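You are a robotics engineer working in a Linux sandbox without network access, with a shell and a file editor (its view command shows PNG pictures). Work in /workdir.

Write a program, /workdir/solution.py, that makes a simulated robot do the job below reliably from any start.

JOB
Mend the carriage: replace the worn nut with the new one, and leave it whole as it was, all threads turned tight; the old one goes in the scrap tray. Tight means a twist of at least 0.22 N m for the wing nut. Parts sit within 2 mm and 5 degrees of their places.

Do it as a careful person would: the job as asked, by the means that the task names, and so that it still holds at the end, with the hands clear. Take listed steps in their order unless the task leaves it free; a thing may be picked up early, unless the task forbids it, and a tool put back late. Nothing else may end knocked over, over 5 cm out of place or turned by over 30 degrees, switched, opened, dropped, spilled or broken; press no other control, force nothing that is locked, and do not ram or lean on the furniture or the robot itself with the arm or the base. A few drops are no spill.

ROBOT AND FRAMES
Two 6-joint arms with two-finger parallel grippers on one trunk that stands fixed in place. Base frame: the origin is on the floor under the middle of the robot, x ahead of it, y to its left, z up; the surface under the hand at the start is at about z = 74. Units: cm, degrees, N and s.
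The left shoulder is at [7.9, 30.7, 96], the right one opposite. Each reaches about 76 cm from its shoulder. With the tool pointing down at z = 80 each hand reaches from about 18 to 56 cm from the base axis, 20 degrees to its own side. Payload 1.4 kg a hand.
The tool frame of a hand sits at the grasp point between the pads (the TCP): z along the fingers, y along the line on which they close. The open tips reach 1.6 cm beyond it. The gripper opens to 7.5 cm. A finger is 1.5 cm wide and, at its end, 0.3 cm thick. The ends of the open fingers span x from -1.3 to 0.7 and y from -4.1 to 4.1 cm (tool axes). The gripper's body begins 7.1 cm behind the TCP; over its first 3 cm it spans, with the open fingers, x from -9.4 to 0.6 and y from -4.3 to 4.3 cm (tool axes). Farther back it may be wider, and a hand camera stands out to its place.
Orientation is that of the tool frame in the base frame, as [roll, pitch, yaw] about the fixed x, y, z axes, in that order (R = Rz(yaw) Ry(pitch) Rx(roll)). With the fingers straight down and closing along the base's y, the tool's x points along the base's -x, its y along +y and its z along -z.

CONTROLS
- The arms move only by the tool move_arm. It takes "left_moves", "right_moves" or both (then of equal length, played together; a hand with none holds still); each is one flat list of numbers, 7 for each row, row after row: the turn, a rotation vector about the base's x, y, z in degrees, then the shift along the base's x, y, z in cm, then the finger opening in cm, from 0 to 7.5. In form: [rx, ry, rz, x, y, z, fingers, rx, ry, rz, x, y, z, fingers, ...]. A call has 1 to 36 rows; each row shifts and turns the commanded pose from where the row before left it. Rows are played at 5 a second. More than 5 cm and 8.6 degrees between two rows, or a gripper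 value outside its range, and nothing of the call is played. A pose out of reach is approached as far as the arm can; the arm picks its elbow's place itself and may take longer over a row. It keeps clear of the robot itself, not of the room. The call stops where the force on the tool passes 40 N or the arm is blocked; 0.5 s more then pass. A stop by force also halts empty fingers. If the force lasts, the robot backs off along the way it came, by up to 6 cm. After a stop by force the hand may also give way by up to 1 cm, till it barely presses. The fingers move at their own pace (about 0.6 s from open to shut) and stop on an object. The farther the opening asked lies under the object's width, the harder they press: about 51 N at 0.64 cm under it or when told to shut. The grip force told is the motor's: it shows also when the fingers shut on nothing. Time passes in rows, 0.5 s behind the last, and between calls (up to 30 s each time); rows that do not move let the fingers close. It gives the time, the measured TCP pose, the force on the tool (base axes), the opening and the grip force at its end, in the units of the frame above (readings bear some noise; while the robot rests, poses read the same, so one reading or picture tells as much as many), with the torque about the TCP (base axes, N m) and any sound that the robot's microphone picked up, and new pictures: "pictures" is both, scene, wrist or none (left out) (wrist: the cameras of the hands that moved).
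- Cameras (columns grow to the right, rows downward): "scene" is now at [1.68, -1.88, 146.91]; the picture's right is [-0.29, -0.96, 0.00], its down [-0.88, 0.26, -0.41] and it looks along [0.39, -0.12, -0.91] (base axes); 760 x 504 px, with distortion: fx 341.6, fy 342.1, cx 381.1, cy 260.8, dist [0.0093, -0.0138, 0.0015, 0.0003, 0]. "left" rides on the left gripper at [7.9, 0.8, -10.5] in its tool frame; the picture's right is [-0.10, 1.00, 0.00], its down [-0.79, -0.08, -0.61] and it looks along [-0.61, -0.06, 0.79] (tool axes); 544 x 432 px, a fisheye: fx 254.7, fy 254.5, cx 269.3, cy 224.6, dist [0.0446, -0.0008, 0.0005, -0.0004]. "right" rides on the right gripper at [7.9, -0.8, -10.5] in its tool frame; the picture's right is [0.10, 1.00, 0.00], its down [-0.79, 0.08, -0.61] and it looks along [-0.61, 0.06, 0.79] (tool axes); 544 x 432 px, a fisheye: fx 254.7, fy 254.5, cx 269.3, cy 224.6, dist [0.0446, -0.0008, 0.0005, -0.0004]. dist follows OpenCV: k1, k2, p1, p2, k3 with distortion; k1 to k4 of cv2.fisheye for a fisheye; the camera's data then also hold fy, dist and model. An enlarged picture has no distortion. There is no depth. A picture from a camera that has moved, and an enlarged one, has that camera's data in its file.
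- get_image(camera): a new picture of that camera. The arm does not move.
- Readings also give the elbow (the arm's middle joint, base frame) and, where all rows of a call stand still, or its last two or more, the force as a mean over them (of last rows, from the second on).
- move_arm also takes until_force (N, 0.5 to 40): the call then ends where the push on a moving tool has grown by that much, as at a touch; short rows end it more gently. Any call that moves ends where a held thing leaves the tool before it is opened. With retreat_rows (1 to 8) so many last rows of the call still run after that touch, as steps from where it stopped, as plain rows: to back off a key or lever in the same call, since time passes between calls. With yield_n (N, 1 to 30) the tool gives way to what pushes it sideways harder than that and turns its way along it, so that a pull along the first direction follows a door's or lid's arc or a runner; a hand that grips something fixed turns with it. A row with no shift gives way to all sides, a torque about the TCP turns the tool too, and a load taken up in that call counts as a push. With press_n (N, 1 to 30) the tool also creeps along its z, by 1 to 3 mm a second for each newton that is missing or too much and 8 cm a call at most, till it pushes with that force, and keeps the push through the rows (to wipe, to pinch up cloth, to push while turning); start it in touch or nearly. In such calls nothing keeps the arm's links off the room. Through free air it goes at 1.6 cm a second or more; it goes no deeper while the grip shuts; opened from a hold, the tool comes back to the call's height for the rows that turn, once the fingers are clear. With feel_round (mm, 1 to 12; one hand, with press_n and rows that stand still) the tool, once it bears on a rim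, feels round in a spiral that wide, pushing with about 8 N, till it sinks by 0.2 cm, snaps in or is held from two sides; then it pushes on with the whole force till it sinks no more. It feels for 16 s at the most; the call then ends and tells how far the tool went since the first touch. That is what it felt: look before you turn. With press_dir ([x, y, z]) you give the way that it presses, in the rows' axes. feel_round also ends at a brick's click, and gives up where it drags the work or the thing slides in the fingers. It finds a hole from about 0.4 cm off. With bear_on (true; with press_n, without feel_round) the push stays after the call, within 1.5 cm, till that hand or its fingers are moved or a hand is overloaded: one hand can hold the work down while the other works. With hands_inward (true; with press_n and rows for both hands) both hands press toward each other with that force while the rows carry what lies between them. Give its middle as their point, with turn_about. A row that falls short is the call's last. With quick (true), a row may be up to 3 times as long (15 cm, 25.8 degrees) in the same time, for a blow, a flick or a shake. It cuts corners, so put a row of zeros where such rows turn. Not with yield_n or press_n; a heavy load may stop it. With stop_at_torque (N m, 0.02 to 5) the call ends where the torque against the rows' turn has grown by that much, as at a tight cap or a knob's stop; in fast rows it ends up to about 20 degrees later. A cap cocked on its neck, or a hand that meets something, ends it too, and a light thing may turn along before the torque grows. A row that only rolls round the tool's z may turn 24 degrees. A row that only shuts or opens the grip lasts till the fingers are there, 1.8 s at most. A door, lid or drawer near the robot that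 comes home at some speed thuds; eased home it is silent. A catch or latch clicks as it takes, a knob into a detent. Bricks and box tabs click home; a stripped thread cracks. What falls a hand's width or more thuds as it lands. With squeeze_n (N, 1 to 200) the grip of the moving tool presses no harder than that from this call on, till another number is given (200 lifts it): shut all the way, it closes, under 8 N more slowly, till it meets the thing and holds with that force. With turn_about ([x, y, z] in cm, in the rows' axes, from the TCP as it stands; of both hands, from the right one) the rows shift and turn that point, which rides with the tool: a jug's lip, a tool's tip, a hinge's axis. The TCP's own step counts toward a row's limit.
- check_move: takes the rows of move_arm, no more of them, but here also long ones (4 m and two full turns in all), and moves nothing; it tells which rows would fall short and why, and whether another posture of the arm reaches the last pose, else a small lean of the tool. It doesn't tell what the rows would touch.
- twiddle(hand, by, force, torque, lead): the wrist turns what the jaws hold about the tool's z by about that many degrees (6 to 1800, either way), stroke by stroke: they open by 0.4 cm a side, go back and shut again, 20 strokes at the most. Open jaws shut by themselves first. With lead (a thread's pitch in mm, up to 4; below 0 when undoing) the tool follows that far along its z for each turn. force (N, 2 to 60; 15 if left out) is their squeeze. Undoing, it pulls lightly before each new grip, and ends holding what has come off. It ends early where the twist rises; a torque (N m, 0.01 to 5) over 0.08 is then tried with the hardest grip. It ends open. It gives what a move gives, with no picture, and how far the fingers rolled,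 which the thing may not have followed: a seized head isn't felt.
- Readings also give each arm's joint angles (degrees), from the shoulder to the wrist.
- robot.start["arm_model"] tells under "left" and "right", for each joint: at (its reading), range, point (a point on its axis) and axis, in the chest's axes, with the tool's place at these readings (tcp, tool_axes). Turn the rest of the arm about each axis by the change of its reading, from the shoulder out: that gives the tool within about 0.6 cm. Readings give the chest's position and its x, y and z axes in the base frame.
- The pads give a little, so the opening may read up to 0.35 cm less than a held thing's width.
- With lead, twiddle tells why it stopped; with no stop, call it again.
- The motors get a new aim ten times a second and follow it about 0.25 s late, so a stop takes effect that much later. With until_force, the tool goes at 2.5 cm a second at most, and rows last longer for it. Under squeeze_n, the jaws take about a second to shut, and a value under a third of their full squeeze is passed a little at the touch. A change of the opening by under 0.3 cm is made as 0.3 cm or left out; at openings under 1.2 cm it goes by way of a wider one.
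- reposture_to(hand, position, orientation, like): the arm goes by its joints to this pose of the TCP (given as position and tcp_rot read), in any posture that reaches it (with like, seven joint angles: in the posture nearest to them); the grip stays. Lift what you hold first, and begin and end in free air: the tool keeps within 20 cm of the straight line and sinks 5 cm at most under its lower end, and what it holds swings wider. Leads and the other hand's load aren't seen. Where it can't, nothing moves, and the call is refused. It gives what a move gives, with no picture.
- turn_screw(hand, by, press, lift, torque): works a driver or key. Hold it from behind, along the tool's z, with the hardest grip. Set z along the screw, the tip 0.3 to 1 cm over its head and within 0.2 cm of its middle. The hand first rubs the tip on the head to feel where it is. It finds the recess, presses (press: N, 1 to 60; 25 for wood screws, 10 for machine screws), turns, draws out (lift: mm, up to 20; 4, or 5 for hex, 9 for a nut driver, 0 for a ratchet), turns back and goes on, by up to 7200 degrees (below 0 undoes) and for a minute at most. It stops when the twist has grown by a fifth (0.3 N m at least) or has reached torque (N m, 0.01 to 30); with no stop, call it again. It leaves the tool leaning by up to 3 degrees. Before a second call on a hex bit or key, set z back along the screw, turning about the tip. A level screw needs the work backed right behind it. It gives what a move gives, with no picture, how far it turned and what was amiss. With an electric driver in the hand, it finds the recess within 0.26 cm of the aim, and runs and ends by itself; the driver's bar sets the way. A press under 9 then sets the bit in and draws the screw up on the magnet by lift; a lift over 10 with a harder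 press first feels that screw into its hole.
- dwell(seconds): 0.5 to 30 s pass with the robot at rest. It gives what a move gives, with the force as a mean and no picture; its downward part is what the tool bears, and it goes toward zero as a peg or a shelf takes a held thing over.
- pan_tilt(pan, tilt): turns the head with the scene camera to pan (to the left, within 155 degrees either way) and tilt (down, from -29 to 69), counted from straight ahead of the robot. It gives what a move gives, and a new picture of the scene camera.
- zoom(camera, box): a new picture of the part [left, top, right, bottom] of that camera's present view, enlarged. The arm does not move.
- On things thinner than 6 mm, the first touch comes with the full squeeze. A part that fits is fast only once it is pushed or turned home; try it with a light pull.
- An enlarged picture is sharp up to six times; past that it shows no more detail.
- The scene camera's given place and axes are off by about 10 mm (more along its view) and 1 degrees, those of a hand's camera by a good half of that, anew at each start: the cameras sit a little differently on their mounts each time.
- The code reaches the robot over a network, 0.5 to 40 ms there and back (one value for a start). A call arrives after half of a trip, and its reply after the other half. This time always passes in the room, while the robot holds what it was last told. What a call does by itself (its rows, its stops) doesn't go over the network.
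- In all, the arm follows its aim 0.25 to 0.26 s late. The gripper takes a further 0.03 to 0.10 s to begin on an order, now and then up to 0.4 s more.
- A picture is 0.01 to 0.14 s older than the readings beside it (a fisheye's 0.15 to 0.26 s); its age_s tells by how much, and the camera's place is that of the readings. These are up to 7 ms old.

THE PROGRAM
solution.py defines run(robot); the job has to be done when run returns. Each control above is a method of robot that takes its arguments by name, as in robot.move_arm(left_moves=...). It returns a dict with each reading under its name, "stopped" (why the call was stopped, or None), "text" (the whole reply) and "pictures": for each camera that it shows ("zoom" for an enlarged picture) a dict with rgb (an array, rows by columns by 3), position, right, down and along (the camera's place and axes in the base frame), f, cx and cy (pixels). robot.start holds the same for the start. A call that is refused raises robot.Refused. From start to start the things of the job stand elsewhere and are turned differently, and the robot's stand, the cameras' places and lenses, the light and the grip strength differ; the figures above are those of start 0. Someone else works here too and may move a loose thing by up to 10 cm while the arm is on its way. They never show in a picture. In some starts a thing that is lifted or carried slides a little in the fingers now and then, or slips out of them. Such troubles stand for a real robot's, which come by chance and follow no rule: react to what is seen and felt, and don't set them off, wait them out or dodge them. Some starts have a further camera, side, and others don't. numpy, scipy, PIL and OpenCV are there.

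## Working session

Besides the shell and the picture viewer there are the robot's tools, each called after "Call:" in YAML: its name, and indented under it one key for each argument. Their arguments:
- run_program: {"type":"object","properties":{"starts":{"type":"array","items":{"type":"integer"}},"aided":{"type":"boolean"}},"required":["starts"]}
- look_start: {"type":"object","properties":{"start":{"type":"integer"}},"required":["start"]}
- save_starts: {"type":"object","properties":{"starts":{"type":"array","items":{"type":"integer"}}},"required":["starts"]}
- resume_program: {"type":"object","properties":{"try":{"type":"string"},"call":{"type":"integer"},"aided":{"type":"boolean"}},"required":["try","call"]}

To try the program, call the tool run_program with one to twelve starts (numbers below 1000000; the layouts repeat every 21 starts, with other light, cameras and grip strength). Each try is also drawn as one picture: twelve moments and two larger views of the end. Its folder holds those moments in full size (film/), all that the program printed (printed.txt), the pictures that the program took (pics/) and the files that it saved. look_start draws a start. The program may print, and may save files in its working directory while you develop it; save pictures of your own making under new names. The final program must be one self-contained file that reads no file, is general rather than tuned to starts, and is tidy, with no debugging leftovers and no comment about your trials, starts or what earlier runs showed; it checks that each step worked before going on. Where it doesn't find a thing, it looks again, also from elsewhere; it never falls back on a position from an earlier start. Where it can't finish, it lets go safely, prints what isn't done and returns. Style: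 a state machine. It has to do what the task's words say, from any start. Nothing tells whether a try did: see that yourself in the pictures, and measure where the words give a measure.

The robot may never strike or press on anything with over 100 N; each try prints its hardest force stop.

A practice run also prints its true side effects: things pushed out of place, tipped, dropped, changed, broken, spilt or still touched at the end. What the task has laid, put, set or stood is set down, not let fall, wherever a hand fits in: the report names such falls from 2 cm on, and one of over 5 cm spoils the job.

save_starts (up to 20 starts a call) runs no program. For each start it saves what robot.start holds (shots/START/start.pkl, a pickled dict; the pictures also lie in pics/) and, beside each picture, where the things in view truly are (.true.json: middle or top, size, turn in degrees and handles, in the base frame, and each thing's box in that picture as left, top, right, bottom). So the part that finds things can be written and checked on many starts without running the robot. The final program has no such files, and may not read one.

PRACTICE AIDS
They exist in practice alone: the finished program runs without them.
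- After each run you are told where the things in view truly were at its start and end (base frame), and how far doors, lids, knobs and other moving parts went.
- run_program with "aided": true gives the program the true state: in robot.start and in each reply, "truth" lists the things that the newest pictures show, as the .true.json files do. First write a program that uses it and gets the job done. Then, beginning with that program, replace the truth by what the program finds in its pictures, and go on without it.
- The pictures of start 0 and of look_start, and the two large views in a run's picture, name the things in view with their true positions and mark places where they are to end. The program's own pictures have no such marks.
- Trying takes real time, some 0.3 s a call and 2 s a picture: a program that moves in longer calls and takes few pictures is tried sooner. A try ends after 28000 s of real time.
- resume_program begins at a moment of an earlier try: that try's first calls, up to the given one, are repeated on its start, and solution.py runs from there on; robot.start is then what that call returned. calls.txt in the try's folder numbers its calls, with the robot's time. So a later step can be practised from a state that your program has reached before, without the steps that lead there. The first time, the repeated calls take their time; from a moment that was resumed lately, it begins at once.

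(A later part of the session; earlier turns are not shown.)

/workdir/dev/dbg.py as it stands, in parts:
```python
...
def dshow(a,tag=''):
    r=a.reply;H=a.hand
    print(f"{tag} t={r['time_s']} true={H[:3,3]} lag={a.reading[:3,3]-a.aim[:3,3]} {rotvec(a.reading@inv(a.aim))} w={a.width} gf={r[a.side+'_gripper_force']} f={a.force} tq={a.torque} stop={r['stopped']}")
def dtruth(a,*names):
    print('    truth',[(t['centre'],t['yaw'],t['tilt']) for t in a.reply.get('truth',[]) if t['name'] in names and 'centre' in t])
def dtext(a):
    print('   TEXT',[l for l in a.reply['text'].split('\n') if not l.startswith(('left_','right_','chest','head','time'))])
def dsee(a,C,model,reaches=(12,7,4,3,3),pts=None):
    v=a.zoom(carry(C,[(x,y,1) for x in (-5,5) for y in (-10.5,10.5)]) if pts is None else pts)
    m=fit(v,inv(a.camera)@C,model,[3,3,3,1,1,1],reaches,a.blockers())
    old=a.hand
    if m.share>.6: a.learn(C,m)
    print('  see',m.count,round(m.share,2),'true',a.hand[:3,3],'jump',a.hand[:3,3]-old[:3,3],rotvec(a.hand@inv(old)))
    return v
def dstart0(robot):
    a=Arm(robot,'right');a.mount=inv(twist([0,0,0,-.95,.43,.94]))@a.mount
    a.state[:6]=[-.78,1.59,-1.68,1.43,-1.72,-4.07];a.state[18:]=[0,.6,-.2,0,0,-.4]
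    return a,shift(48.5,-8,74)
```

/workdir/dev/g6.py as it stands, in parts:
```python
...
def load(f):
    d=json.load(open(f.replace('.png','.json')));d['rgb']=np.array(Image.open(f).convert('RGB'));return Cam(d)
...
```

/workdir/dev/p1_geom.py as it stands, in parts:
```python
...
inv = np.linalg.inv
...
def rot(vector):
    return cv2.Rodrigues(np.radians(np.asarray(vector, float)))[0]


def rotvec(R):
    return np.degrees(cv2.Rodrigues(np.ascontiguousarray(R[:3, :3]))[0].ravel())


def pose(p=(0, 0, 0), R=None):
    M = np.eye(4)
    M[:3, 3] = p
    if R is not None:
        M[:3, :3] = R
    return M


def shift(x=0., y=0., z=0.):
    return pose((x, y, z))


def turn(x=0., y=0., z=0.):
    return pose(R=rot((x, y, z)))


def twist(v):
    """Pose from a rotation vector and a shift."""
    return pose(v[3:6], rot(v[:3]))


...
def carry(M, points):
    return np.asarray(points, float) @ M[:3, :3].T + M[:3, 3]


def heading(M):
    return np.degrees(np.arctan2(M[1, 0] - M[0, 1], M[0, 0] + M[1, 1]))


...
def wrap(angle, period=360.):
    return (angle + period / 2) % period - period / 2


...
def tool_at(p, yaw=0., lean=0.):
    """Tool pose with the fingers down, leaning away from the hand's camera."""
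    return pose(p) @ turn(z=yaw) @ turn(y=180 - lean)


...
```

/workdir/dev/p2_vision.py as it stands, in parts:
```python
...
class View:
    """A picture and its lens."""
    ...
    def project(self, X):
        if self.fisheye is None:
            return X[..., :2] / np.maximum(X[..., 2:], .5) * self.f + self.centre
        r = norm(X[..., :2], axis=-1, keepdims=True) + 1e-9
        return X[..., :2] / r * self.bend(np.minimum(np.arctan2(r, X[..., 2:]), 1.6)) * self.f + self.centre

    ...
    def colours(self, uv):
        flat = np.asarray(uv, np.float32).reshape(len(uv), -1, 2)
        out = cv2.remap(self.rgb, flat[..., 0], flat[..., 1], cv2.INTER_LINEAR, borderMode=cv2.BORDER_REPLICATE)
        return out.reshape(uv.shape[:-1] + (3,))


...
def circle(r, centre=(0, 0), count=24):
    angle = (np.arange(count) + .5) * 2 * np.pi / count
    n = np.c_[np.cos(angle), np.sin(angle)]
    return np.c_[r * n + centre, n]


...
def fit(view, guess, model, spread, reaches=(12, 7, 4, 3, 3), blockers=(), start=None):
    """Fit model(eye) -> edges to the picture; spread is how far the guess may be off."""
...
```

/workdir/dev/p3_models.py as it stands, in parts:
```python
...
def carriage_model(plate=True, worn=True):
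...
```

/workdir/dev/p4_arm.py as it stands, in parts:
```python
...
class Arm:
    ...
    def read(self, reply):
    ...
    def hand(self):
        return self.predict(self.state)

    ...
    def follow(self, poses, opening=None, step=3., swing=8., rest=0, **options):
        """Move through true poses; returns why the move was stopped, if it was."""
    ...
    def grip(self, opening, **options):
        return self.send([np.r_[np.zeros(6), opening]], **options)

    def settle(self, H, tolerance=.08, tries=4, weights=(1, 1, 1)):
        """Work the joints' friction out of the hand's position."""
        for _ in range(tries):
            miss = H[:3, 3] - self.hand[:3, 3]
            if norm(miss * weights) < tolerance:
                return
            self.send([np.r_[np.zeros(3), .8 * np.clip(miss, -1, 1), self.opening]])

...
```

```bash
cd /workdir; grep -v "TEXT\|see " runs/008_start0/printed.txt | sed 's/(\[48.5, -1.6, 79.9\], -90.0, 0), //; s/lag=.*w=/w=/; s/stop=None//' | awk '/truth/{printf "%s", $0; next}{printf "\n%s", $0}' | sed 's/  */ /g' | cut -c1-200; grep see runs/008_start0/printed.txt | head -5
```

```text
0 back t=13.6 true=[ 48.28 -14.44 81.15] w=5.0 gf=0.1 f=[-0.2 -0.1 0.2] tq=[-0.01 0. 0. ] 
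 grip tips=True t=16.5 true=[ 48.06 -14.38 80.71] w=3.74 gf=17.3 f=[1.2 0.2 1.4] tq=[ 0.05 0.07 -0.01] truth [([48.5, -14.4, 79.9], -90.0, 0)]
 turned t=20.5 true=[ 48.67 -14.83 80.79] w=3.74 gf=16.8 f=[-1.7 0.6 0.6] tq=[-0.1 0.1 -0.05] truth [([48.5, -14.4, 79.9], 29.0, 0)] truth [([48.5, -14.4, 79.9], 29.0, 0)]
1 back t=26.9 true=[ 48.35 -14.01 81. ] w=4.97 gf=0.1 f=[-1.8 -0.2 0. ] tq=[ 0. -0.04 0.01] 
 grip tips=True t=30.0 true=[ 48.28 -14.02 80.77] w=3.74 gf=17.7 f=[-2.2 -1.3 -0.1] tq=[0.06 0. 0.02] truth [([48.5, -14.4, 79.9], 29.0, 0)]
 turned t=35.7 true=[ 48.7 -14.76 80.83] w=3.74 gf=17.2 f=[ 2. 0. -0.3] tq=[ 0.14 -0.07 -0.02] truth [([48.5, -14.4, 80.0], -151.0, 0)] truth [([48.5, -14.4, 80.0], -151.0, 0)]
2 back t=42.4 true=[ 48.4 -13.96 81.1 ] w=5.04 gf=0.1 f=[-1.1 -0.9 -0.1] tq=[-0.01 0.02 0. ] 
 grip tips=True t=45.4 true=[ 48.23 -13.96 80.69] w=3.74 gf=19.4 f=[-5.9 -3.2 0. ] tq=[ 0.15 -0.24 0.13] truth [([48.5, -14.4, 80.0], -151.0, 0)]
 turned t=50.9 true=[ 48.7 -14.87 80.81] w=3.74 gf=19.1 f=[-1. 0.7 0.4] tq=[-0.06 0.13 -0.05] truth [([48.5, -14.4, 80.0], 29.0, 0)] truth [([48.5, -14.4, 80.0], 29.0, 0)]
3 back t=57.6 true=[ 48.24 -14.03 81.11] w=5.04 gf=0.0 f=[-1.7 -0.6 -0.7] tq=[ 0.02 0. -0.01] 
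 grip tips=True t=59.8 true=[ 48.29 -14.01 80.86] w=3.74 gf=19.5 f=[-1.3 -0.6 0.3] tq=[-0.04 0.03 0.03] truth [([48.5, -14.4, 80.0], 29.0, 0)]
 turned t=65.3 true=[ 48.69 -14.88 80.89] w=3.74 gf=19.2 f=[-1.7 -0.7 -0.5] tq=[ 0.04 -0.08 -0.03] truth [([48.5, -14.4, 80.1], -152.0, 0)] truth [([48.5, -14.4, 80.1], -152.0, 0)]
4 back t=72.0 true=[ 48.36 -14.05 81.15] w=5.04 gf=0.1 f=[-1.7 -0.5 1.5] tq=[ 0.03 -0.02 -0.02] 
 grip tips=True t=75.1 true=[ 48.28 -13.98 80.94] w=3.74 gf=19.5 f=[ 2.9 -0.8 0.3] tq=[ 0.06 -0.07 0.02] truth [([48.5, -14.4, 80.1], -152.0, 0)]
 turned t=80.7 true=[ 48.71 -14.91 80.92] w=3.74 gf=19.3 f=[-5.2 -1.6 -0.7] tq=[ 0.13 -0.24 -0.06] truth [([48.5, -14.4, 80.2], 28.0, 0)] truth [([48.5, -14.4, 80.2], 28.0, 0)]
5 back t=87.4 true=[ 48.31 -14. 81.27] w=5.04 gf=0.0 f=[-1. -1.1 0. ] tq=[0.01 0. 0.03] 
 grip tips=True t=90.5 true=[ 48.29 -14.03 80.81] w=3.71 gf=19.0 f=[0.4 1.4 0.5] tq=[-0.02 -0.01 -0.03] truth [([48.5, -14.4, 80.2], 28.0, 0)]
 turned t=96.1 true=[ 48.62 -14.73 80.74] w=3.71 gf=18.8 f=[-5.3 -2. 0.6] tq=[-0.03 0.09 0.04] truth [([48.5, -14.4, 80.2], -152.0, 0)] truth [([48.5, -14.4, 80.2], -152.0, 0)]
6 back t=102.8 true=[ 48.33 -14.12 81.3 ] w=5.0 gf=0.0 f=[-1. -1.4 0.1] tq=[0.01 0. 0.02] 
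 grip tips=True t=105.2 true=[ 48.28 -13.99 81.16] w=3.74 gf=16.4 f=[-0.6 -0.1 0. ] tq=[0.04 0. 0.02] truth [([48.5, -14.4, 80.2], -152.0, 0)]
 turned t=110.7 true=[ 48.7 -14.71 81.24] w=3.74 gf=16.7 f=[4.8 0. 0.1] tq=[ 0.04 0.03 -0.05] truth [([48.5, -14.4, 80.3], 27.0, 0)] truth [([48.5, -14.4, 80.3], 27.0, 0)]
7 back t=117.4 true=[ 48.39 -13.93 81.39] w=5.04 gf=0.0 f=[-1.4 -0.9 -0.8] tq=[0.01 0. 0. ] 
 grip tips=True t=120.4 true=[ 48.31 -14.09 81.05] w=3.74 gf=20.5 f=[-2.4 -1.8 0.5] tq=[ 0.07 -0.08 -0.1 ] truth [([48.5, -14.4, 80.3], 27.0, 0)]
 turned t=126.0 true=[ 48.73 -14.91 81.08] w=3.74 gf=19.7 f=[1.3 0. 0.5] tq=[ 0. 0.03 -0.03] truth [([48.5, -14.4, 80.4], -153.0, 0)] truth [([48.5, -14.4, 80.4], -153.0, 0)]
8 back t=132.5 true=[ 48.39 -14.06 81.39] w=5.04 gf=0.1 f=[-1.2 -0.5 0.2] tq=[-0.02 0. 0.02] 
 grip tips=True t=134.6 true=[ 48.29 -14.07 81.36] w=3.74 gf=19.1 f=[-1.3 -0.9 0.2] tq=[ 0.06 -0.02 -0.03] truth [([48.5, -14.4, 80.4], -153.0, 0)]
 turned t=140.2 true=[ 48.67 -14.9 81.42] w=3.74 gf=18.4 f=[-5.4 -1.7 0.6] tq=[-0.12 0.06 -0.05] truth [([48.5, -14.4, 80.4], 27.0, 0)] truth [([48.5, -14.4, 80.4], 27.0, 0)]
9 back t=146.9 true=[ 48.45 -14.02 81.49] w=5.04 gf=0.1 f=[ 2.6 -0.1 0.4] tq=[-0.03 0.02 -0.02] 
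 grip tips=True t=149.8 true=[ 48.32 -14.11 81.25] w=3.74 gf=16.1 f=[-0.1 0.9 1.1] tq=[-0.01 0. 0. ] truth [([48.5, -14.4, 80.4], 27.0, 0)]
 turned t=155.3 true=[ 48.63 -14.72 81.31] w=3.74 gf=20.3 f=[-7.6 -1.8 -0.4] tq=[ 0.15 -0.2 -0.09] truth [([48.5, -14.4, 80.5], -153.0, 0)] truth [([48.5, -14.4, 80.5], -153.0, 0)]
10 back t=162.0 true=[ 48.41 -13.93 81.59] w=5.04 gf=0.2 f=[-1.8 -0.3 0.5] tq=[ 0.06 -0.02 0.02] 
 grip tips=True t=164.4 true=[ 48.29 -13.99 81.41] w=3.74 gf=15.6 f=[ 0.3 -0.3 -0.4] tq=[0.03 0.01 0.03] truth [([48.5, -14.4, 80.5], -153.0, 0)]
 turned t=170.0 true=[ 48.72 -14.96 81.41] w=3.74 gf=19.5 f=[-4.1 -0.8 0. ] tq=[ 0.08 -0.2 -0.05] truth [([48.5, -14.4, 80.5], 27.0, 0)] truth [([48.5, -14.4, 80.5], 27.0, 0)]
11 back t=176.7 true=[ 48.44 -14.02 81.65] w=5.04 gf=0.1 f=[-1.7 -1.2 0.1] tq=[ 0. 0.01 -0.01] 
 grip tips=True t=179.6 true=[ 48.28 -13.99 81.31] w=3.74 gf=19.4 f=[1.4 0.7 0.7] tq=[0.04 0.04 0. ] truth [([48.5, -14.4, 80.5], 27.0, 0)]
 turned t=185.2 true=[ 48.62 -14.79 81.28] w=3.74 gf=19.4 f=[-5.5 -1.3 -0.6] tq=[ 0.01 -0.02 -0.01] truth [([48.5, -14.4, 80.6], -153.0, 0)] truth [([48.5, -14.4, 80.6], -153.0, 0)]
12 back t=191.9 true=[ 48.43 -13.98 81.68] w=5.04 gf=0.0 f=[-1.3 -0.8 0.4] tq=[ 0.02 -0.02 -0.01] 
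 grip tips=True t=195.0 true=[ 48.28 -14.04 81.46] w=3.74 gf=15.4 f=[1.5 0.1 0. ] tq=[0.02 0.03 0.03] truth [([48.5, -14.4, 80.6], -153.0, 0)]
 turned t=200.6 true=[ 48.74 -14.7 81.6 ] w=3.74 gf=16.0 f=[-3.3 -0.7 0.2] tq=[-0.01 0. 0.02] truth [([48.6, -14.3, 80.9], 27.0, 2)] truth [([48.5, -14.4, 80.6], 27.0, 0)]
13 back t=207.3 true=[ 48.35 -14. 81.72] w=5.04 gf=0.0 f=[-1.9 -0.1 -1.4] tq=[0.01 0.01 0.03] 
 grip tips=True t=210.2 true=[ 48.29 -13.96 81.28] w=3.71 gf=20.1 f=[3. 1.2 1.9] tq=[-0.01 0.07 0.01] truth [([48.5, -14.4, 80.6], 28.0, 0)]
 turned t=215.8 true=[ 48.78 -14.78 81.6 ] w=3.71 gf=19.3 f=[-2. -0.5 -0.2] tq=[-0.01 0. -0.04] truth [([48.6, -14.2, 81.0], -152.0, 0)] truth [([48.5, -14.4, 80.6], -159.0, 0)]
  see 154 0.94 true [ 48.33 -14.09  84.87] jump [-0.04 -0.17  0.13] [-0.37 -0.13 -0.06]
  see 239 1.0 true [ 48.54 -14.46  84.72] jump [-0.11  0.26 -0.  ] [0.32 1.19 0.25]
  see 188 0.94 true [ 48.27 -14.58  84.52] jump [ 0.02 -0.11 -0.08] [-0.08 -0.07 -0.08]
  see 187 1.0 true [ 48.31 -14.46  81.17] jump [ 0.03 -0.01  0.02] [-0.02  0.01  0.06]
  see 148 1.0 true [ 48.44 -14.07  81.05] jump [ 0.09 -0.06  0.05] [-0.05 -0.11 -0.09]
```

```bash
cd /workdir/dev
cat >> dbg.py <<'EOF'
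def dresume(robot,start):
    now=robot.start
    old=pickle.load(open(f'/workdir/shots/{start}/start.pkl','rb'))
    class R:
        def __getattr__(s,k): return old if k=='start' else getattr(robot,k)
    return R(),now
EOF
cat > e6.py <<'EOF'
def run(robot):
    print(list(robot.start))
    robot,now=dresume(robot,0)
    a,C=dstart0(robot);model=carriage_model();a.read(now);a.aim=a.reading;a.opening=5
    S=np.array([48.5,-14.4,0]);lean=20
    def at(z,yaw): 
        return tool_at(S+[0,0,z],yaw,lean)@shift(-.1,0,-1.6)
    def nut(): return [t for t in a.reply['truth'] if t['name']=='wing nut' and t['centre'][1]<-8][0]
    dsee(a,C,model)
    z=80;y1=120
    for k in range(14):
        t=nut();psi=t['yaw']+90;z=t['centre'][2]-.6
        y0=130-(130-psi)%180
        a.follow([at(z,y) for y in np.linspace(y1,y0,13)],swing=17,quick=True,rest=1)
        if k%4==0: dsee(a,C,model)
        a.settle(at(z,y0),.15,1)
        a.grip(0,squeeze_n=20)
        y1=y0-180
        if y1<-70: y1=-70
        if z<79.35: break
        a.follow([at(z-.1,y) for y in np.linspace(y0,y1,25)],stop_at_torque=.2);dshow(a,f'{k} turned');dtruth(a,'wing nut')
        if a.reply['stopped']: dtext(a);break
        a.grip(5)
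    print('fine')
    y=heading(a.hand@turn(y=-180+lean));dshow(a,f'{y}')
    for i in range(30):
        y-=6
        if y<-75: break
        a.follow([at(z-.1,y)],rest=2);t=nut()
        print(round(y),round(heading(a.hand@turn(y=-180+lean)),1),t['yaw']+90,t['centre'],a.torque,a.force,a.reply['stopped'],[l for l in a.reply['text'].split('\n') if 'sound' in l or 'mean' in l])
EOF
cat p1_geom.py p2_vision.py p3_models.py p4_arm.py dbg.py e6.py > ../solution.py
```

```text
(no output)
```

Call:
resume_program:
  try: "runs/008_start0"
  call: 100
  aided: true

```text
start 0: the program ran to its end; ended at 377 s after 82 calls; force stops 0; side effects: carriage wing1 is still touched; picture: runs/009_start0/film.png
truly, at the start (base frame, cm): new nut middle [62.6, -0.2, 76.0], turned -75.0 degrees; keeper plate middle [48.5, -8.0, 78.4], turned -90.0 degrees; wing nut middle [48.5, -1.6, 79.9], turned -90.0 degrees; wing nut middle [48.5, -14.4, 79.9], turned -90.0 degrees; worn nut middle [48.5, -8.0, 79.2], turned -90.0 degrees; scrap tray top [51.0, -44.0, 74.4], turned -93.0 degrees; scrap tray middle [51.0, -44.0, 75.4], turned -93.0 degrees
truly, at the end (base frame, cm): new nut middle [62.6, -0.2, 76.0], turned -75.0 degrees; keeper plate middle [48.5, -8.0, 78.4], turned -90.0 degrees; wing nut middle [48.5, -1.6, 79.9], turned -90.0 degrees; wing nut middle [48.5, -14.4, 80.0], turned 22.0 degrees; worn nut middle [48.5, -8.0, 79.2], turned -90.0 degrees; scrap tray top [51.0, -44.0, 74.4], turned -93.0 degrees; scrap tray middle [51.0, -44.0, 75.4], turned -93.0 degrees; leaflet middle [85.5, -20.9, 87.3], turned -106.0 degrees
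e ['left_mean force: [-0.21, 0.15, -0.11]', 'right_mean force: [-0.32, 0.02, -0.89]']
14 14.9 196.0 [48.5, -14.4, 80.0] [-0.1   0.06  0.07] [ 0.5  0.5 -1.5] None ['left_mean force: [0.02, 0.31, -0.22]', 'right_mean force: [-0.08, 0.3, -0.18]']
8 8.4 190.0 [48.5, -14.4, 80.0] [-0.13  0.02  0.04] [ 1.2  1.2 -0.8] None ['left_mean force: [0.11, 0.37, 0.18]', 'right_mean force: [-0.53, -0.45, -0.56]']
2 2.5 184.0 [48.5, -14.4, 80.0] [-0.09 -0.05  0.01] [ 3.   1.7 -0.8] None ['left_mean force: [0.08, -0.09, 0.14]', 'right_mean force: [-1.38, -0.39, -0.58]']
-4 -3.5 178.0 [48.5, -14.4, 80.0] [-0.16  0.05  0.01] [ 1.  -0.7 -0.7] None ['left_mean force: [-0.05, -0.03, 0.18]', 'right_mean force: [-0.27, 0.22, -1.09]']
-10 -9.8 172.0 [48.5, -14.4, 80.0] [-0.03 -0.03  0.05] [ 0.  -0.6 -1.1] None ['left_mean force: [0.21, -0.13, -0.04]', 'right_mean force: [-0.58, -0.62, -0.56]']
-16 -15.6 166.0 [48.5, -14.4, 80.0] [-0.03  0.    0.03] [-0.5  0.7 -1.3] None ['left_mean force: [-0.01, -0.08, -0.05]', 'right_mean force: [-1.95, -0.82, -1.22]']
-22 -21.9 159.0 [48.5, -14.4, 80.0] [ 0.29 -0.17  0.05] [-1.8 -2.  -1.4] None ['left_mean force: [0.04, -0.09, -0.02]', 'right_mean force: [-3.13, -2.13, -1.94]']
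-28 -27.0 154.0 [48.5, -14.4, 80.0] [-0.26  0.07  0.12] [ 0.6 -0.4 -1.7] None ['left_mean force: [0.16, 0.01, 0.17]', 'right_mean force: [-1.8, -1.75, -1.5]']
-34 -33.6 148.0 [48.5, -14.4, 80.0] [-0.09  0.09  0.08] [ 1.6  0.  -0.4] None ['left_mean force: [0.12, -0.19, 0.18]', 'right_mean force: [-0.37, -0.55, -0.72]']
-40 -39.6 142.0 [48.5, -14.4, 80.0] [-0.08  0.08  0.05] [-0.5  0.  -1. ] None ['left_mean force: [-0.18, -0.14, 0.35]', 'right_mean force: [-0.87, -0.67, -1.08]']
-46 -45.8 136.0 [48.5, -14.4, 80.0] [ 0.06 -0.01  0.08] [ 0.1 -0.6 -2.2] None ['left_mean force: [0.28, -0.15, 0.03]', 'right_mean force: [-2.22, -1.48, -1.54]']
-52 -52.0 130.0 [48.5, -14.4, 80.0] [-0.03  0.08  0.03] [-0.6 -0.9 -1.7] None ['left_mean force: [-0.05, 0.11, -0.35]', 'right_mean force: [-2.0, -1.57, -2.07]']
-58 -58.2 123.0 [48.5, -14.4, 80.0] [ 0.11 -0.14  0.01] [-1.7 -1.2 -1.1] None ['left_mean force: [0.12, 0.26, -0.03]', 'right_mean force: [-3.37, -2.26, -0.84]']
-64 -63.7 118.0 [48.5, -14.4, 80.0] [-0.04  0.01  0.03] [-0.4 -1.1 -0.6] None ['left_mean force: [0.05, 0.12, -0.18]', 'right_mean force: [-1.42, -1.5, -0.7]']
-70 -69.9 112.0 [48.5, -14.4, 80.0] [ 0.05 -0.18  0.04] [-2.3 -2.1 -1.3] None ['left_mean force: [-0.06, 0.06, 0.07]', 'right_mean force: [-4.96, -2.57, -1.53]']
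```

```bash
cd /workdir; head -32 runs/009_start0/printed.txt | sed 's/(\[48.5, -1.6, 79.9\], -90.0, 0), //; s/lag=.*w=/w=/; s/stop=None//' | awk '/truth \[/{printf "%s", $0; next}{printf "\n%s", $0}' | sed 's/  */ /g' | cut -c1-260; tail -32 runs/009_start0/calls.txt | head -5
```

```text
['stopped', 'text', 'time_s', 'left_position', 'left_tcp_rot', 'left_wrist_force', 'left_mean force', 'left_torque', 'left_grip_width', 'left_gripper_force', 'left_joint angles', 'left_elbow', 'right_position', 'right_tcp_rot', 'right_wrist_force', 'right_mean
 see 140 0.99 true [ 48.83 -14.62 81.61] jump [-0.05 0.07 0.16] [-0.02 1.1 0.13]
 see 105 0.98 true [ 48.52 -14.92 81.25] jump [-0.06 0.03 -0.05] [-0.07 0.05 0.05]
0 turned t=230.7 true=[ 48.29 -13.82 81.57] w=3.74 gf=18.9 f=[-1.5 -0.5 -0.4] tq=[-0.07 0.2 0. ] truth [([48.5, -14.4, 80.6], 22.0, 0)]
1 turned t=241.8 true=[ 48.26 -13.77 81.4 ] w=3.74 gf=15.4 f=[-5.2 -2.1 -1. ] tq=[ 0.1 -0.1 0.07] truth [([48.5, -14.4, 80.5], -157.0, 0)]
2 turned t=254.1 true=[ 48.27 -13.82 81.13] w=3.74 gf=18.1 f=[0.3 0.2 0. ] tq=[ 0.01 -0.03 0.03] truth [([48.5, -14.4, 80.5], 23.0, 0)]
3 turned t=265.2 true=[ 48.27 -13.82 81.33] w=3.74 gf=19.3 f=[ 0.8 -0.5 -0.7] tq=[0. 0.09 0.08] truth [([48.5, -14.4, 80.4], -157.0, 0)]
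 see 104 0.98 true [ 48.6 -14.73 81.26] jump [-0.11 -0.04 -0.01] [ 0. 0.26 -0.1 ]
4 turned t=277.5 true=[ 48.27 -13.96 81.06] w=3.74 gf=16.0 f=[-2.9 -2.7 0.5] tq=[ 0.02 -0.13 0.02] truth [([48.5, -14.4, 80.3], 24.0, 0)]
5 turned t=288.9 true=[ 48.25 -13.93 80.91] w=3.74 gf=19.4 f=[-3.7 -2.3 -0.8] tq=[ 0.06 -0.18 0. ] truth [([48.5, -14.4, 80.3], -156.0, 0)]
6 turned t=301.0 true=[ 48.22 -13.81 81.16] w=3.74 gf=19.3 f=[-2.5 -1.4 -0.2] tq=[ 0.01 -0.03 0.09] truth [([48.5, -14.4, 80.2], 24.0, 0)]
7 turned t=313.1 true=[ 48.35 -14.08 80.8 ] w=3.71 gf=19.4 f=[ 2.8 1.7 -0.1] tq=[-0.03 0.11 -0.02] truth [([48.5, -14.4, 80.1], -155.0, 0)]
 see 95 0.98 true [ 48.73 -14.68 80.93] jump [0.09 0.06 0.07] [-0.04 -0.22 -0.02]
8 turned t=325.1 true=[ 48.29 -13.97 80.75] w=3.71 gf=19.9 f=[-0.9 -0.8 1.7] tq=[-0.11 0.24 0.08] truth [([48.5, -14.4, 80.1], 26.0, 0)]
9 turned t=337.0 true=[ 48.28 -13.88 80.8 ] w=3.74 gf=18.9 f=[-1.9 -1.5 -0.1] tq=[0. 0.19 0.07] truth [([48.5, -14.4, 80.0], -154.0, 0)]
10 turned t=345.0 true=[ 48.53 -14.59 80.76] w=3.74 gf=19.9 f=[-1.6 -1.5 -0.7] tq=[0.03 0.02 0.07] stop=stopped in row 6 (right hand): the torque grew by the amount asked; the commanded pose is now the measured one truth [([48.5, -14.4, 80.0], -172.0, 0)]
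 TEXT ["right joints allow a turn about the tool's z of: [200.0, -40.0]", 'stopped in row 6 (right hand): the torque grew by the amount asked; the commanded pose is now the measured one']
fine
97.62595836867206 t=345.0 true=[ 48.53 -14.59 80.76] w=3.74 gf=19.9 f=[-1.6 -1.5 -0.7] tq=[0.03 0.02 0.07] stop=stopped in row 6 (right hand): the torque grew by the amount asked; the commanded pose is now the measured one
92 92.5 -86.0 [48.5, -14.4, 80.0] [ 0.01 -0.22 -0.04] [-4.2 -0.2 0.2] None ['left_mean force: [0.15, 0.42, 0.09]', 'right_mean force: [1.72, 0.84, -0.32]']
86 86.9 268.0 [48.5, -14.4, 80.0] [-0.07 -0.14 0.03] [1.1 0.4 0.1] None ['left_mean force: [-0.23, 0.16, -0.29]', 'right_mean force: [1.69, 0.82, 0.34]']
151 341.3 s move_arm
152 342.1 s move_arm
153 343.4 s move_arm
154 345.0 s move_arm
155 346.1 s move_arm
```

```bash
cd /workdir/dev && cat > e7.py <<'EOF'
def run(robot):
    robot,now=dresume(robot,0)
    a,C=dstart0(robot);model=carriage_model();a.read(now);a.aim=a.reading;a.opening=0
    S=np.array([48.5,-14.4,0]);lean=20
    def at(z,yaw): 
        return tool_at(S+[0,0,z],yaw,lean)@shift(-.1,0,-1.6)
    def nut(): return [t for t in a.reply['truth'] if t['name']=='wing nut' and t['centre'][1]<-8][0]
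    a.grip(5);dsee(a,C,model)
    y1=-70;z=79.3
    for k in range(3):
        t=nut();psi=t['yaw']+90
        y0=130-(130-psi)%180
        a.follow([at(z,y) for y in np.linspace(y1,y0,13)],swing=17,quick=True,rest=1)
        dsee(a,C,model)
        a.settle(at(z,y0),.15,2)
        a.grip(0,squeeze_n=30)
        y=y0;hi=0
        while y>y0-179:
            y-=10 if not hi else 3
            a.follow([at(z,y)],rest=2);t=nut()
            H=a.reading;t6=H[:3,2]@(a.torque+np.cross(H[:3,0]*.044,a.force))
            print(round(y),round(heading(a.hand@turn(y=-180+lean)),1),wrap(t['yaw']+90-y,180),t['centre'][2],a.torque,round(t6,2),a.force,a.width,a.reply['stopped'],[l for l in a.reply['text'].split('\n') if 'sound' in l or 'right_mean t' in l])
            if a.torque[2]>.15: hi+=1
            if hi>25 or a.reply['stopped']: return
        y1=y
        a.grip(5)
EOF
cat p1_geom.py p2_vision.py p3_models.py p4_arm.py dbg.py e7.py > ../solution.py
```

```text
(no output)
```

Call:
resume_program:
  try: "runs/009_start0"
  call: 182
  aided: true

```text
start 0: the program ran to its end; ended at 433 s after 45 calls; force stops 0; side effects: carriage wing1 is still touched; picture: runs/010_start0/film.png
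truly, at the start (base frame, cm): new nut middle [62.6, -0.2, 76.0], turned -75.0 degrees; keeper plate middle [48.5, -8.0, 78.4], turned -90.0 degrees; wing nut middle [48.5, -1.6, 79.9], turned -90.0 degrees; wing nut middle [48.5, -14.4, 79.9], turned -90.0 degrees; worn nut middle [48.5, -8.0, 79.2], turned -90.0 degrees; scrap tray top [51.0, -44.0, 74.4], turned -93.0 degrees; scrap tray middle [51.0, -44.0, 75.4], turned -93.0 degrees
truly, at the end (base frame, cm): new nut middle [62.6, -0.2, 76.0], turned -75.0 degrees; keeper plate middle [48.5, -8.0, 78.4], turned -90.0 degrees; wing nut middle [48.5, -1.6, 79.9], turned -90.0 degrees; wing nut middle [48.5, -14.4, 79.9], turned 171.0 degrees; worn nut middle [48.5, -8.0, 79.2], turned -90.0 degrees; scrap tray top [51.0, -44.0, 74.4], turned -93.0 degrees; scrap tray middle [51.0, -44.0, 75.4], turned -93.0 degrees; leaflet middle [85.5, -20.9, 87.3], turned -106.0 degrees
2 102.1 0.0 79.9 [ 0.   -0.01 -0.01] -0.02 [ 0.8 -0.6 -1.6] 3.71 None []
92 91.9 0.0 79.9 [-0.03  0.09  0.04] -0.02 [ 0.2 -0.8 -0.1] 3.71 None []
82 82.3 0.0 79.9 [0.   0.13 0.04] -0.06 [ 1.6 -0.2  0.1] 3.71 None []
72 72.4 0.0 79.9 [ 0.01 -0.11  0.08] -0.13 [ 0.2 -0.7  0.7] 3.71 None []
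62 62.4 0.0 79.9 [-0.1  -0.14  0.02] -0.1 [1.3 1.1 0.5] 3.71 None []
52 52.4 0.0 79.9 [-0.02 -0.07  0.01] -0.05 [ 0.7  0.1 -0.2] 3.71 None []
42 42.1 0.0 79.9 [-0.05 -0.05  0.08] -0.13 [ 2.2  0.9 -0.4] 3.71 None []
32 32.6 1.0 79.9 [ 0.02 -0.04  0.08] -0.08 [1.6 0.8 1.8] 3.71 None []
22 22.4 1.0 79.9 [-0.02  0.04  0.03] -0.04 [ 1.2  0.2 -0.4] 3.71 None []
12 12.2 0.0 79.9 [-0.02 -0.04  0.05] -0.05 [0.6 0.3 0.3] 3.71 None []
2 2.0 0.0 79.9 [-0.13 -0.07 -0.03] -0.06 [-3.3 -0.7 -0.2] 3.71 None []
-8 -7.8 0.0 79.9 [-0.05  0.04  0.06] -0.19 [-1.1 -2.3 -0.8] 3.71 None []
-18 -18.1 0.0 79.9 [ 0.07 -0.04  0.06] -0.04 [ 0.6 -0.5 -0.3] 3.71 None []
-28 -27.8 0.0 79.9 [ 0.05 -0.02  0.05] -0.1 [-0.4 -1.7 -0.7] 3.71 None []
-38 -37.9 0.0 79.9 [0.04 0.06 0.04] -0.07 [ 0.1 -1.  -0.6] 3.71 None []
-48 -48.3 0.0 79.9 [ 0.04 -0.04  0.  ] -0.06 [-2.1 -0.4 -0.8] 3.71 None []
-58 -58.1 0.0 79.9 [ 0.04 -0.03  0.01] -0.03 [-0.6 -0.7 -0.4] 3.71 None []
-68 -68.0 0.0 79.9 [-0.03  0.    0.  ] -0.07 [-1.3 -0.3 -0.7] 3.71 None []
  see 105 0.98 true [ 48.6  -14.68  81.18] jump [-0.07 -0.03 -0.01] [ 0.07  0.21 -0.15]
102 102.6 1.0 79.9 [ 0.04 -0.15  0.07] -0.13 [0.4 0.  0.8] 3.71 None []
92 93.0 2.0 79.9 [-0.04  0.04  0.12] -0.16 [1.4 0.8 0.3] 3.71 None []
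82 83.2 2.0 79.9 [ 0.01 -0.06  0.17] -0.26 [ 1.7 -0.7 -0.4] 3.71 None []
79 80.4 2.0 79.9 [-0.03 -0.12  0.27] -0.33 [ 1.1  0.8 -0.2] 3.71 None []
76 77.9 3.0 79.9 [-0.05 -0.15  0.25] -0.39 [2.8 1.1 0.1] 3.71 None []
73 74.8 4.0 79.9 [-0.01 -0.17  0.29] -0.34 [ 0.4  0.1 -0.1] 3.71 None []
70 72.1 6.0 79.9 [ 0.   -0.04  0.34] -0.34 [ 0.2 -0.1  1.1] 3.71 None []
67 68.9 9.0 79.9 [0.04 0.01 0.26] -0.32 [ 1.8 -0.6 -0.4] 3.71 None []
64 65.3 12.0 79.9 [0.06 0.09 0.24] -0.25 [ 1.6 -0.1  0.7] 3.71 None []
61 62.6 15.0 79.9 [0.06 0.08 0.22] -0.24 [ 1.4 -0.9 -0.2] 3.67 None []
58 58.9 17.0 79.9 [ 0.01 -0.01  0.16] -0.17 [1.6 1.3 0.2] 3.64 None []
55 55.5 20.0 79.9 [-0.05 -0.07  0.04] -0.09 [ 0.9  0.4 -0.3] 3.6 None []
52 52.6 23.0 79.9 [ 0.02 -0.1   0.02] 0.01 [-1.8 -0.3  0.7] 3.53 None []
49 47.9 32.0 79.9 [ 0.21  0.21 -0.09] 0.17 [ 0.4 -0.7  0.2] 2.38 stopped in row 3 (right hand): the held thing left the tool; the commanded pose is now the measured one []
```

```bash
cd /workdir/dev && cat > e8.py <<'EOF'
def run(robot):
    robot,now=dresume(robot,0)
    a,C=dstart0(robot);model=carriage_model();a.read(now);a.aim=a.reading;a.opening=0
    S=np.array([48.5,-14.4,0]);lean=20
    def at(z,yaw): 
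        return tool_at(S+[0,0,z],yaw,lean)@shift(-.1,0,-1.6)
    def nut(): return [t for t in a.reply['truth'] if t['name']=='wing nut' and t['centre'][1]<-8][0]
    a.grip(5);dsee(a,C,model)
    z=79.15
    t=nut();y0=t['yaw']+90-270
    a.follow([at(z,y) for y in np.linspace(49,y0,7)],rest=1)
    dsee(a,C,model)
    a.settle(at(z,y0),.1,3)
    a.grip(0,squeeze_n=200);a.grip(0);dsee(a,C,model,pts=[S+[0,0,80]+d for d in ([5,5,0],[-5,-5,0])])
    y=y0
    while y>-80:
        y-=3
        a.follow([at(z,y)],rest=3);t=nut()
        H=a.reading;t6=H[:3,2]@(a.torque+np.cross(H[:3,0]*.044,a.force))
        print(round(y),round(heading(a.hand@turn(y=-180+lean)),1),t['yaw'],t['centre'][2],a.torque,round(t6,2),a.force,a.width,a.reply['right_gripper_force'],a.reply['stopped'],[l for l in a.reply['text'].split('\n') if not l.startswith(('left_','right','chest','head','time'))])
        if a.reply['stopped']: break
    dsee(a,C,model,pts=[S+[0,0,80]+d for d in ([5,5,0],[-5,-5,0])])
EOF
cat p1_geom.py p2_vision.py p3_models.py p4_arm.py dbg.py e8.py > ../solution.py
```

```text
(no output)
```

Call:
resume_program:
  try: "runs/010_start0"
  call: 227
  aided: true

```text
start 0: the program ran to its end; ended at 472 s after 33 calls; force stops 0; side effects: carriage wing1 is still touched; picture: runs/011_start0/film.png
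truly, at the start (base frame, cm): new nut middle [62.6, -0.2, 76.0], turned -75.0 degrees; keeper plate middle [48.5, -8.0, 78.4], turned -90.0 degrees; wing nut middle [48.5, -1.6, 79.9], turned -90.0 degrees; wing nut middle [48.5, -14.4, 79.9], turned -90.0 degrees; worn nut middle [48.5, -8.0, 79.2], turned -90.0 degrees; scrap tray top [51.0, -44.0, 74.4], turned -93.0 degrees; scrap tray middle [51.0, -44.0, 75.4], turned -93.0 degrees
truly, at the end (base frame, cm): new nut middle [62.6, -0.2, 76.0], turned -75.0 degrees; keeper plate middle [48.5, -8.0, 78.4], turned -90.0 degrees; wing nut middle [48.5, -1.6, 79.9], turned -90.0 degrees; wing nut middle [48.5, -14.4, 79.9], turned 134.0 degrees; worn nut middle [48.5, -8.0, 79.2], turned -90.0 degrees; scrap tray top [51.0, -44.0, 74.4], turned -93.0 degrees; scrap tray middle [51.0, -44.0, 75.4], turned -93.0 degrees; leaflet middle [85.5, -20.9, 87.3], turned -106.0 degrees
  see 128 1.0 true [ 49.01 -14.46  81.04] jump [-0.12 -0.08  0.06] [0.19 0.53 0.05]
  see 185 1.0 true [ 48.14 -14.53  80.91] jump [ 0.12 -0.08 -0.01] [-0.09 -0.11  0.06]
  see 100 1.0 true [ 48.07 -14.33  80.75] jump [-0.03 -0.04 -0.02] [-0.09 -0.01 -0.1 ]
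-12 -10.1 171.0 79.9 [0.08 0.01 0.18] -0.2 [ 0.3 -1.6 -0.9] 1.57 50.3 None []
-15 -13.2 171.0 79.9 [0.01 0.03 0.18] -0.24 [-0.9 -1.4 -0.2] 1.57 51.0 None []
-18 -16.2 171.0 79.9 [0.02 0.02 0.14] -0.19 [-1.7 -1.  -1. ] 1.57 50.9 None []
-21 -19.4 171.0 79.9 [ 0.28 -0.01  0.12] -0.03 [-0.3 -0.4  1.3] 1.54 50.5 None []
-24 -22.2 171.0 79.9 [-0.08  0.06  0.12] -0.21 [-0.7 -1.1 -1.1] 1.54 50.7 None []
-27 -25.1 171.0 79.9 [0.07 0.05 0.19] -0.25 [-1.2 -1.7 -1.6] 1.54 51.0 None []
-30 -27.5 170.0 79.9 [0.06 0.03 0.29] -0.25 [ 0.9 -0.6  0.1] 1.54 51.4 None []
-33 -30.6 169.0 79.9 [-0.03  0.09  0.28] -0.32 [-0.6 -0.6  0.1] 1.54 50.8 None []
-36 -33.7 168.0 79.9 [ 0.2  -0.12  0.29] -0.26 [-0.8 -1.7 -0.9] 1.57 50.3 None []
-39 -36.5 167.0 79.9 [0.1  0.02 0.28] -0.28 [-0.4 -1.  -0.3] 1.57 50.9 None []
-42 -39.3 166.0 79.9 [0.06 0.1  0.31] -0.36 [-0.5 -1.6 -0.3] 1.57 50.7 None []
-45 -42.2 164.0 79.9 [0.15 0.12 0.36] -0.34 [-0.6 -0.2  0.2] 1.57 51.2 None []
-48 -44.8 162.0 79.9 [0.27 0.04 0.41] -0.45 [-2.3 -1.9 -1.3] 1.57 50.8 None []
-51 -48.1 159.0 79.9 [0.27 0.05 0.44] -0.47 [-1.6 -2.3 -1.6] 1.57 50.5 None []
-54 -50.7 156.0 79.9 [ 0.24 -0.2   0.49] -0.49 [-2.3 -2.6 -1.4] 1.57 51.0 None []
-57 -53.6 154.0 79.9 [ 0.37 -0.2   0.57] -0.49 [-1.4 -2.3 -2.1] 1.57 51.2 None []
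-60 -56.4 152.0 79.9 [ 0.37 -0.09  0.6 ] -0.56 [-1.5 -2.6  0.3] 1.61 50.7 None []
-63 -59.2 149.0 79.9 [ 0.43 -0.13  0.63] -0.58 [-1.6 -3.  -1.5] 1.61 51.0 None []
-66 -61.7 147.0 79.9 [ 0.59 -0.12  0.72] -0.65 [-1.6 -3.8 -0.7] 1.61 50.7 None []
-69 -64.5 144.0 79.9 [ 0.56 -0.05  0.81] -0.77 [-1.7 -3.5 -1.3] 1.61 51.0 None []
-72 -67.2 142.0 79.9 [ 0.52 -0.16  0.86] -0.76 [-1.4 -2.8 -1. ] 1.61 50.7 None []
-75 -69.9 139.0 79.9 [ 0.62 -0.18  0.92] -0.82 [-1.6 -3.5 -1.1] 1.61 51.9 None []
-78 -72.7 137.0 79.9 [ 0.62 -0.21  0.97] -0.9 [-2.6 -3.4 -1.1] 1.61 50.8 None []
-81 -75.5 134.0 79.9 [ 0.59 -0.36  1.04] -0.95 [-3.3 -4.  -0.4] 1.65 51.3 None []
  see 146 1.0 true [ 48.34 -13.86  80.76] jump [0.1  0.14 0.09] [-0.37 -0.57  0.36]
```

```bash
cd /workdir/dev
cat > lib.py <<'EOF'
import json,os,glob
for _f in ('p1_geom','p2_vision','p3_models','p4_arm','dbg'):
    exec(open(os.path.dirname(os.path.abspath(__file__))+'/'+_f+'.py').read())
def load(f):
    d=json.load(open(f.replace('.png','.json')));d['rgb']=np.array(Image.open(f).convert('RGB'))
    v=View(d);v.T=pose(d['position'],rot(rotvec(np.c_[d['right'],d['down'],d['along']])));return v
def plane(v,M,A,u,w,eu,ew,k=100,grid=.5):
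    us=np.arange(eu[0],eu[1],1/k);ws=np.arange(ew[1],ew[0],-1/k)
    X=np.array(A)+us[None,:,None]*np.array(u)+ws[:,None,None]*np.array(w)
    im=np.clip(v.colours(v.project(carry(M,X))),0,255).astype(np.uint8)
    if grid:
        for i,x in enumerate(us):
            if abs(wrap(x,grid))<.5/k: im[::4,i]=(0,255,0) if abs(x)>1e-3 else (255,255,0)
        for i,x in enumerate(ws):
            if abs(wrap(x,grid))<.5/k: im[i,::4]=(0,255,0) if abs(x)>1e-3 else (255,255,0)
    return im
def overlay(m,k=1):
    v,P,good=m.debug;im=cv2.resize(v.rgb.astype(np.uint8),None,fx=k,fy=k,interpolation=cv2.INTER_CUBIC)
    for u,g in zip(v.project(carry(m.M,P)),good): cv2.circle(im,tuple(((u+.5)*k-.5).round().astype(int)),1,(0,255,0) if g else (255,0,255),-1)
    return im
def sheet(ims,cols,name='/workdir/pics/m.png'):
    h=max(i.shape[0] for i in ims);w=max(i.shape[1] for i in ims);W=np.zeros((h*((len(ims)+cols-1)//cols),w*cols,3),np.uint8)
    for k,i in enumerate(ims): W[k//cols*h:k//cols*h+i.shape[0],k%cols*w:k%cols*w+i.shape[1]]=i
    Image.fromarray(W).save(name)
EOF
cat > g7.py <<'EOF'
from lib import *
C=shift(48.5,-8,74);ims=[]
D='../runs/004_start0/pics/'
def car(n,d):
    v=load(D+n+'_zoom.png');m=fit(v,inv(v.T)@C@twist(d),carriage_model(),[3,3,3,1,1,1],(12,7,4,3,3));print(m.count,m.share);return v,m.M
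v,M=car('024',[2.13,-3.66,-3.84,1.99,1.19,.34]);ims.append(plane(v,M,(-.2,-6.4,4.8),(0,-1,0),(0,0,1),(-2.5,2.5),(-1,3)))
ims.append(plane(v,M,(0,0,4),(0,-1,0),(0,0,1),(-2.5,2.5),(-.5,3.5)))
N=M@shift(14.1,7.8,0)
ims.append(plane(v,N,(0,0,0),(.3,-.954,0),(0,0,1),(-3,3),(-.5,4.5),80))
v,M=car('007',[-1.19,-2.2,-3.42,1.73,.58,-1.11]);v2=load(D+'008_zoom.png')
ims.append(plane(v2,M,(-.2,-6.4,4.8),(0,-1,0),(0,0,1),(-2.5,2.5),(-1,3)))
ims.append(plane(v2,M,(0,-6.4,5.9),(0,-1,0),(1,0,0),(-2.5,2.5),(-2,2)))
v,M=car('016',[.42,-2.91,-3.39,.34,1.38,-.9]);ims.append(plane(v,M,(0,-6.4,7),(0,-1,0),(1,0,0),(-2.5,2.5),(-2,2)))
sheet(ims,3)
EOF
python3 g7.py
```

```text
191 1.0
137 0.9256756756756757
319 0.9906832298136646
```

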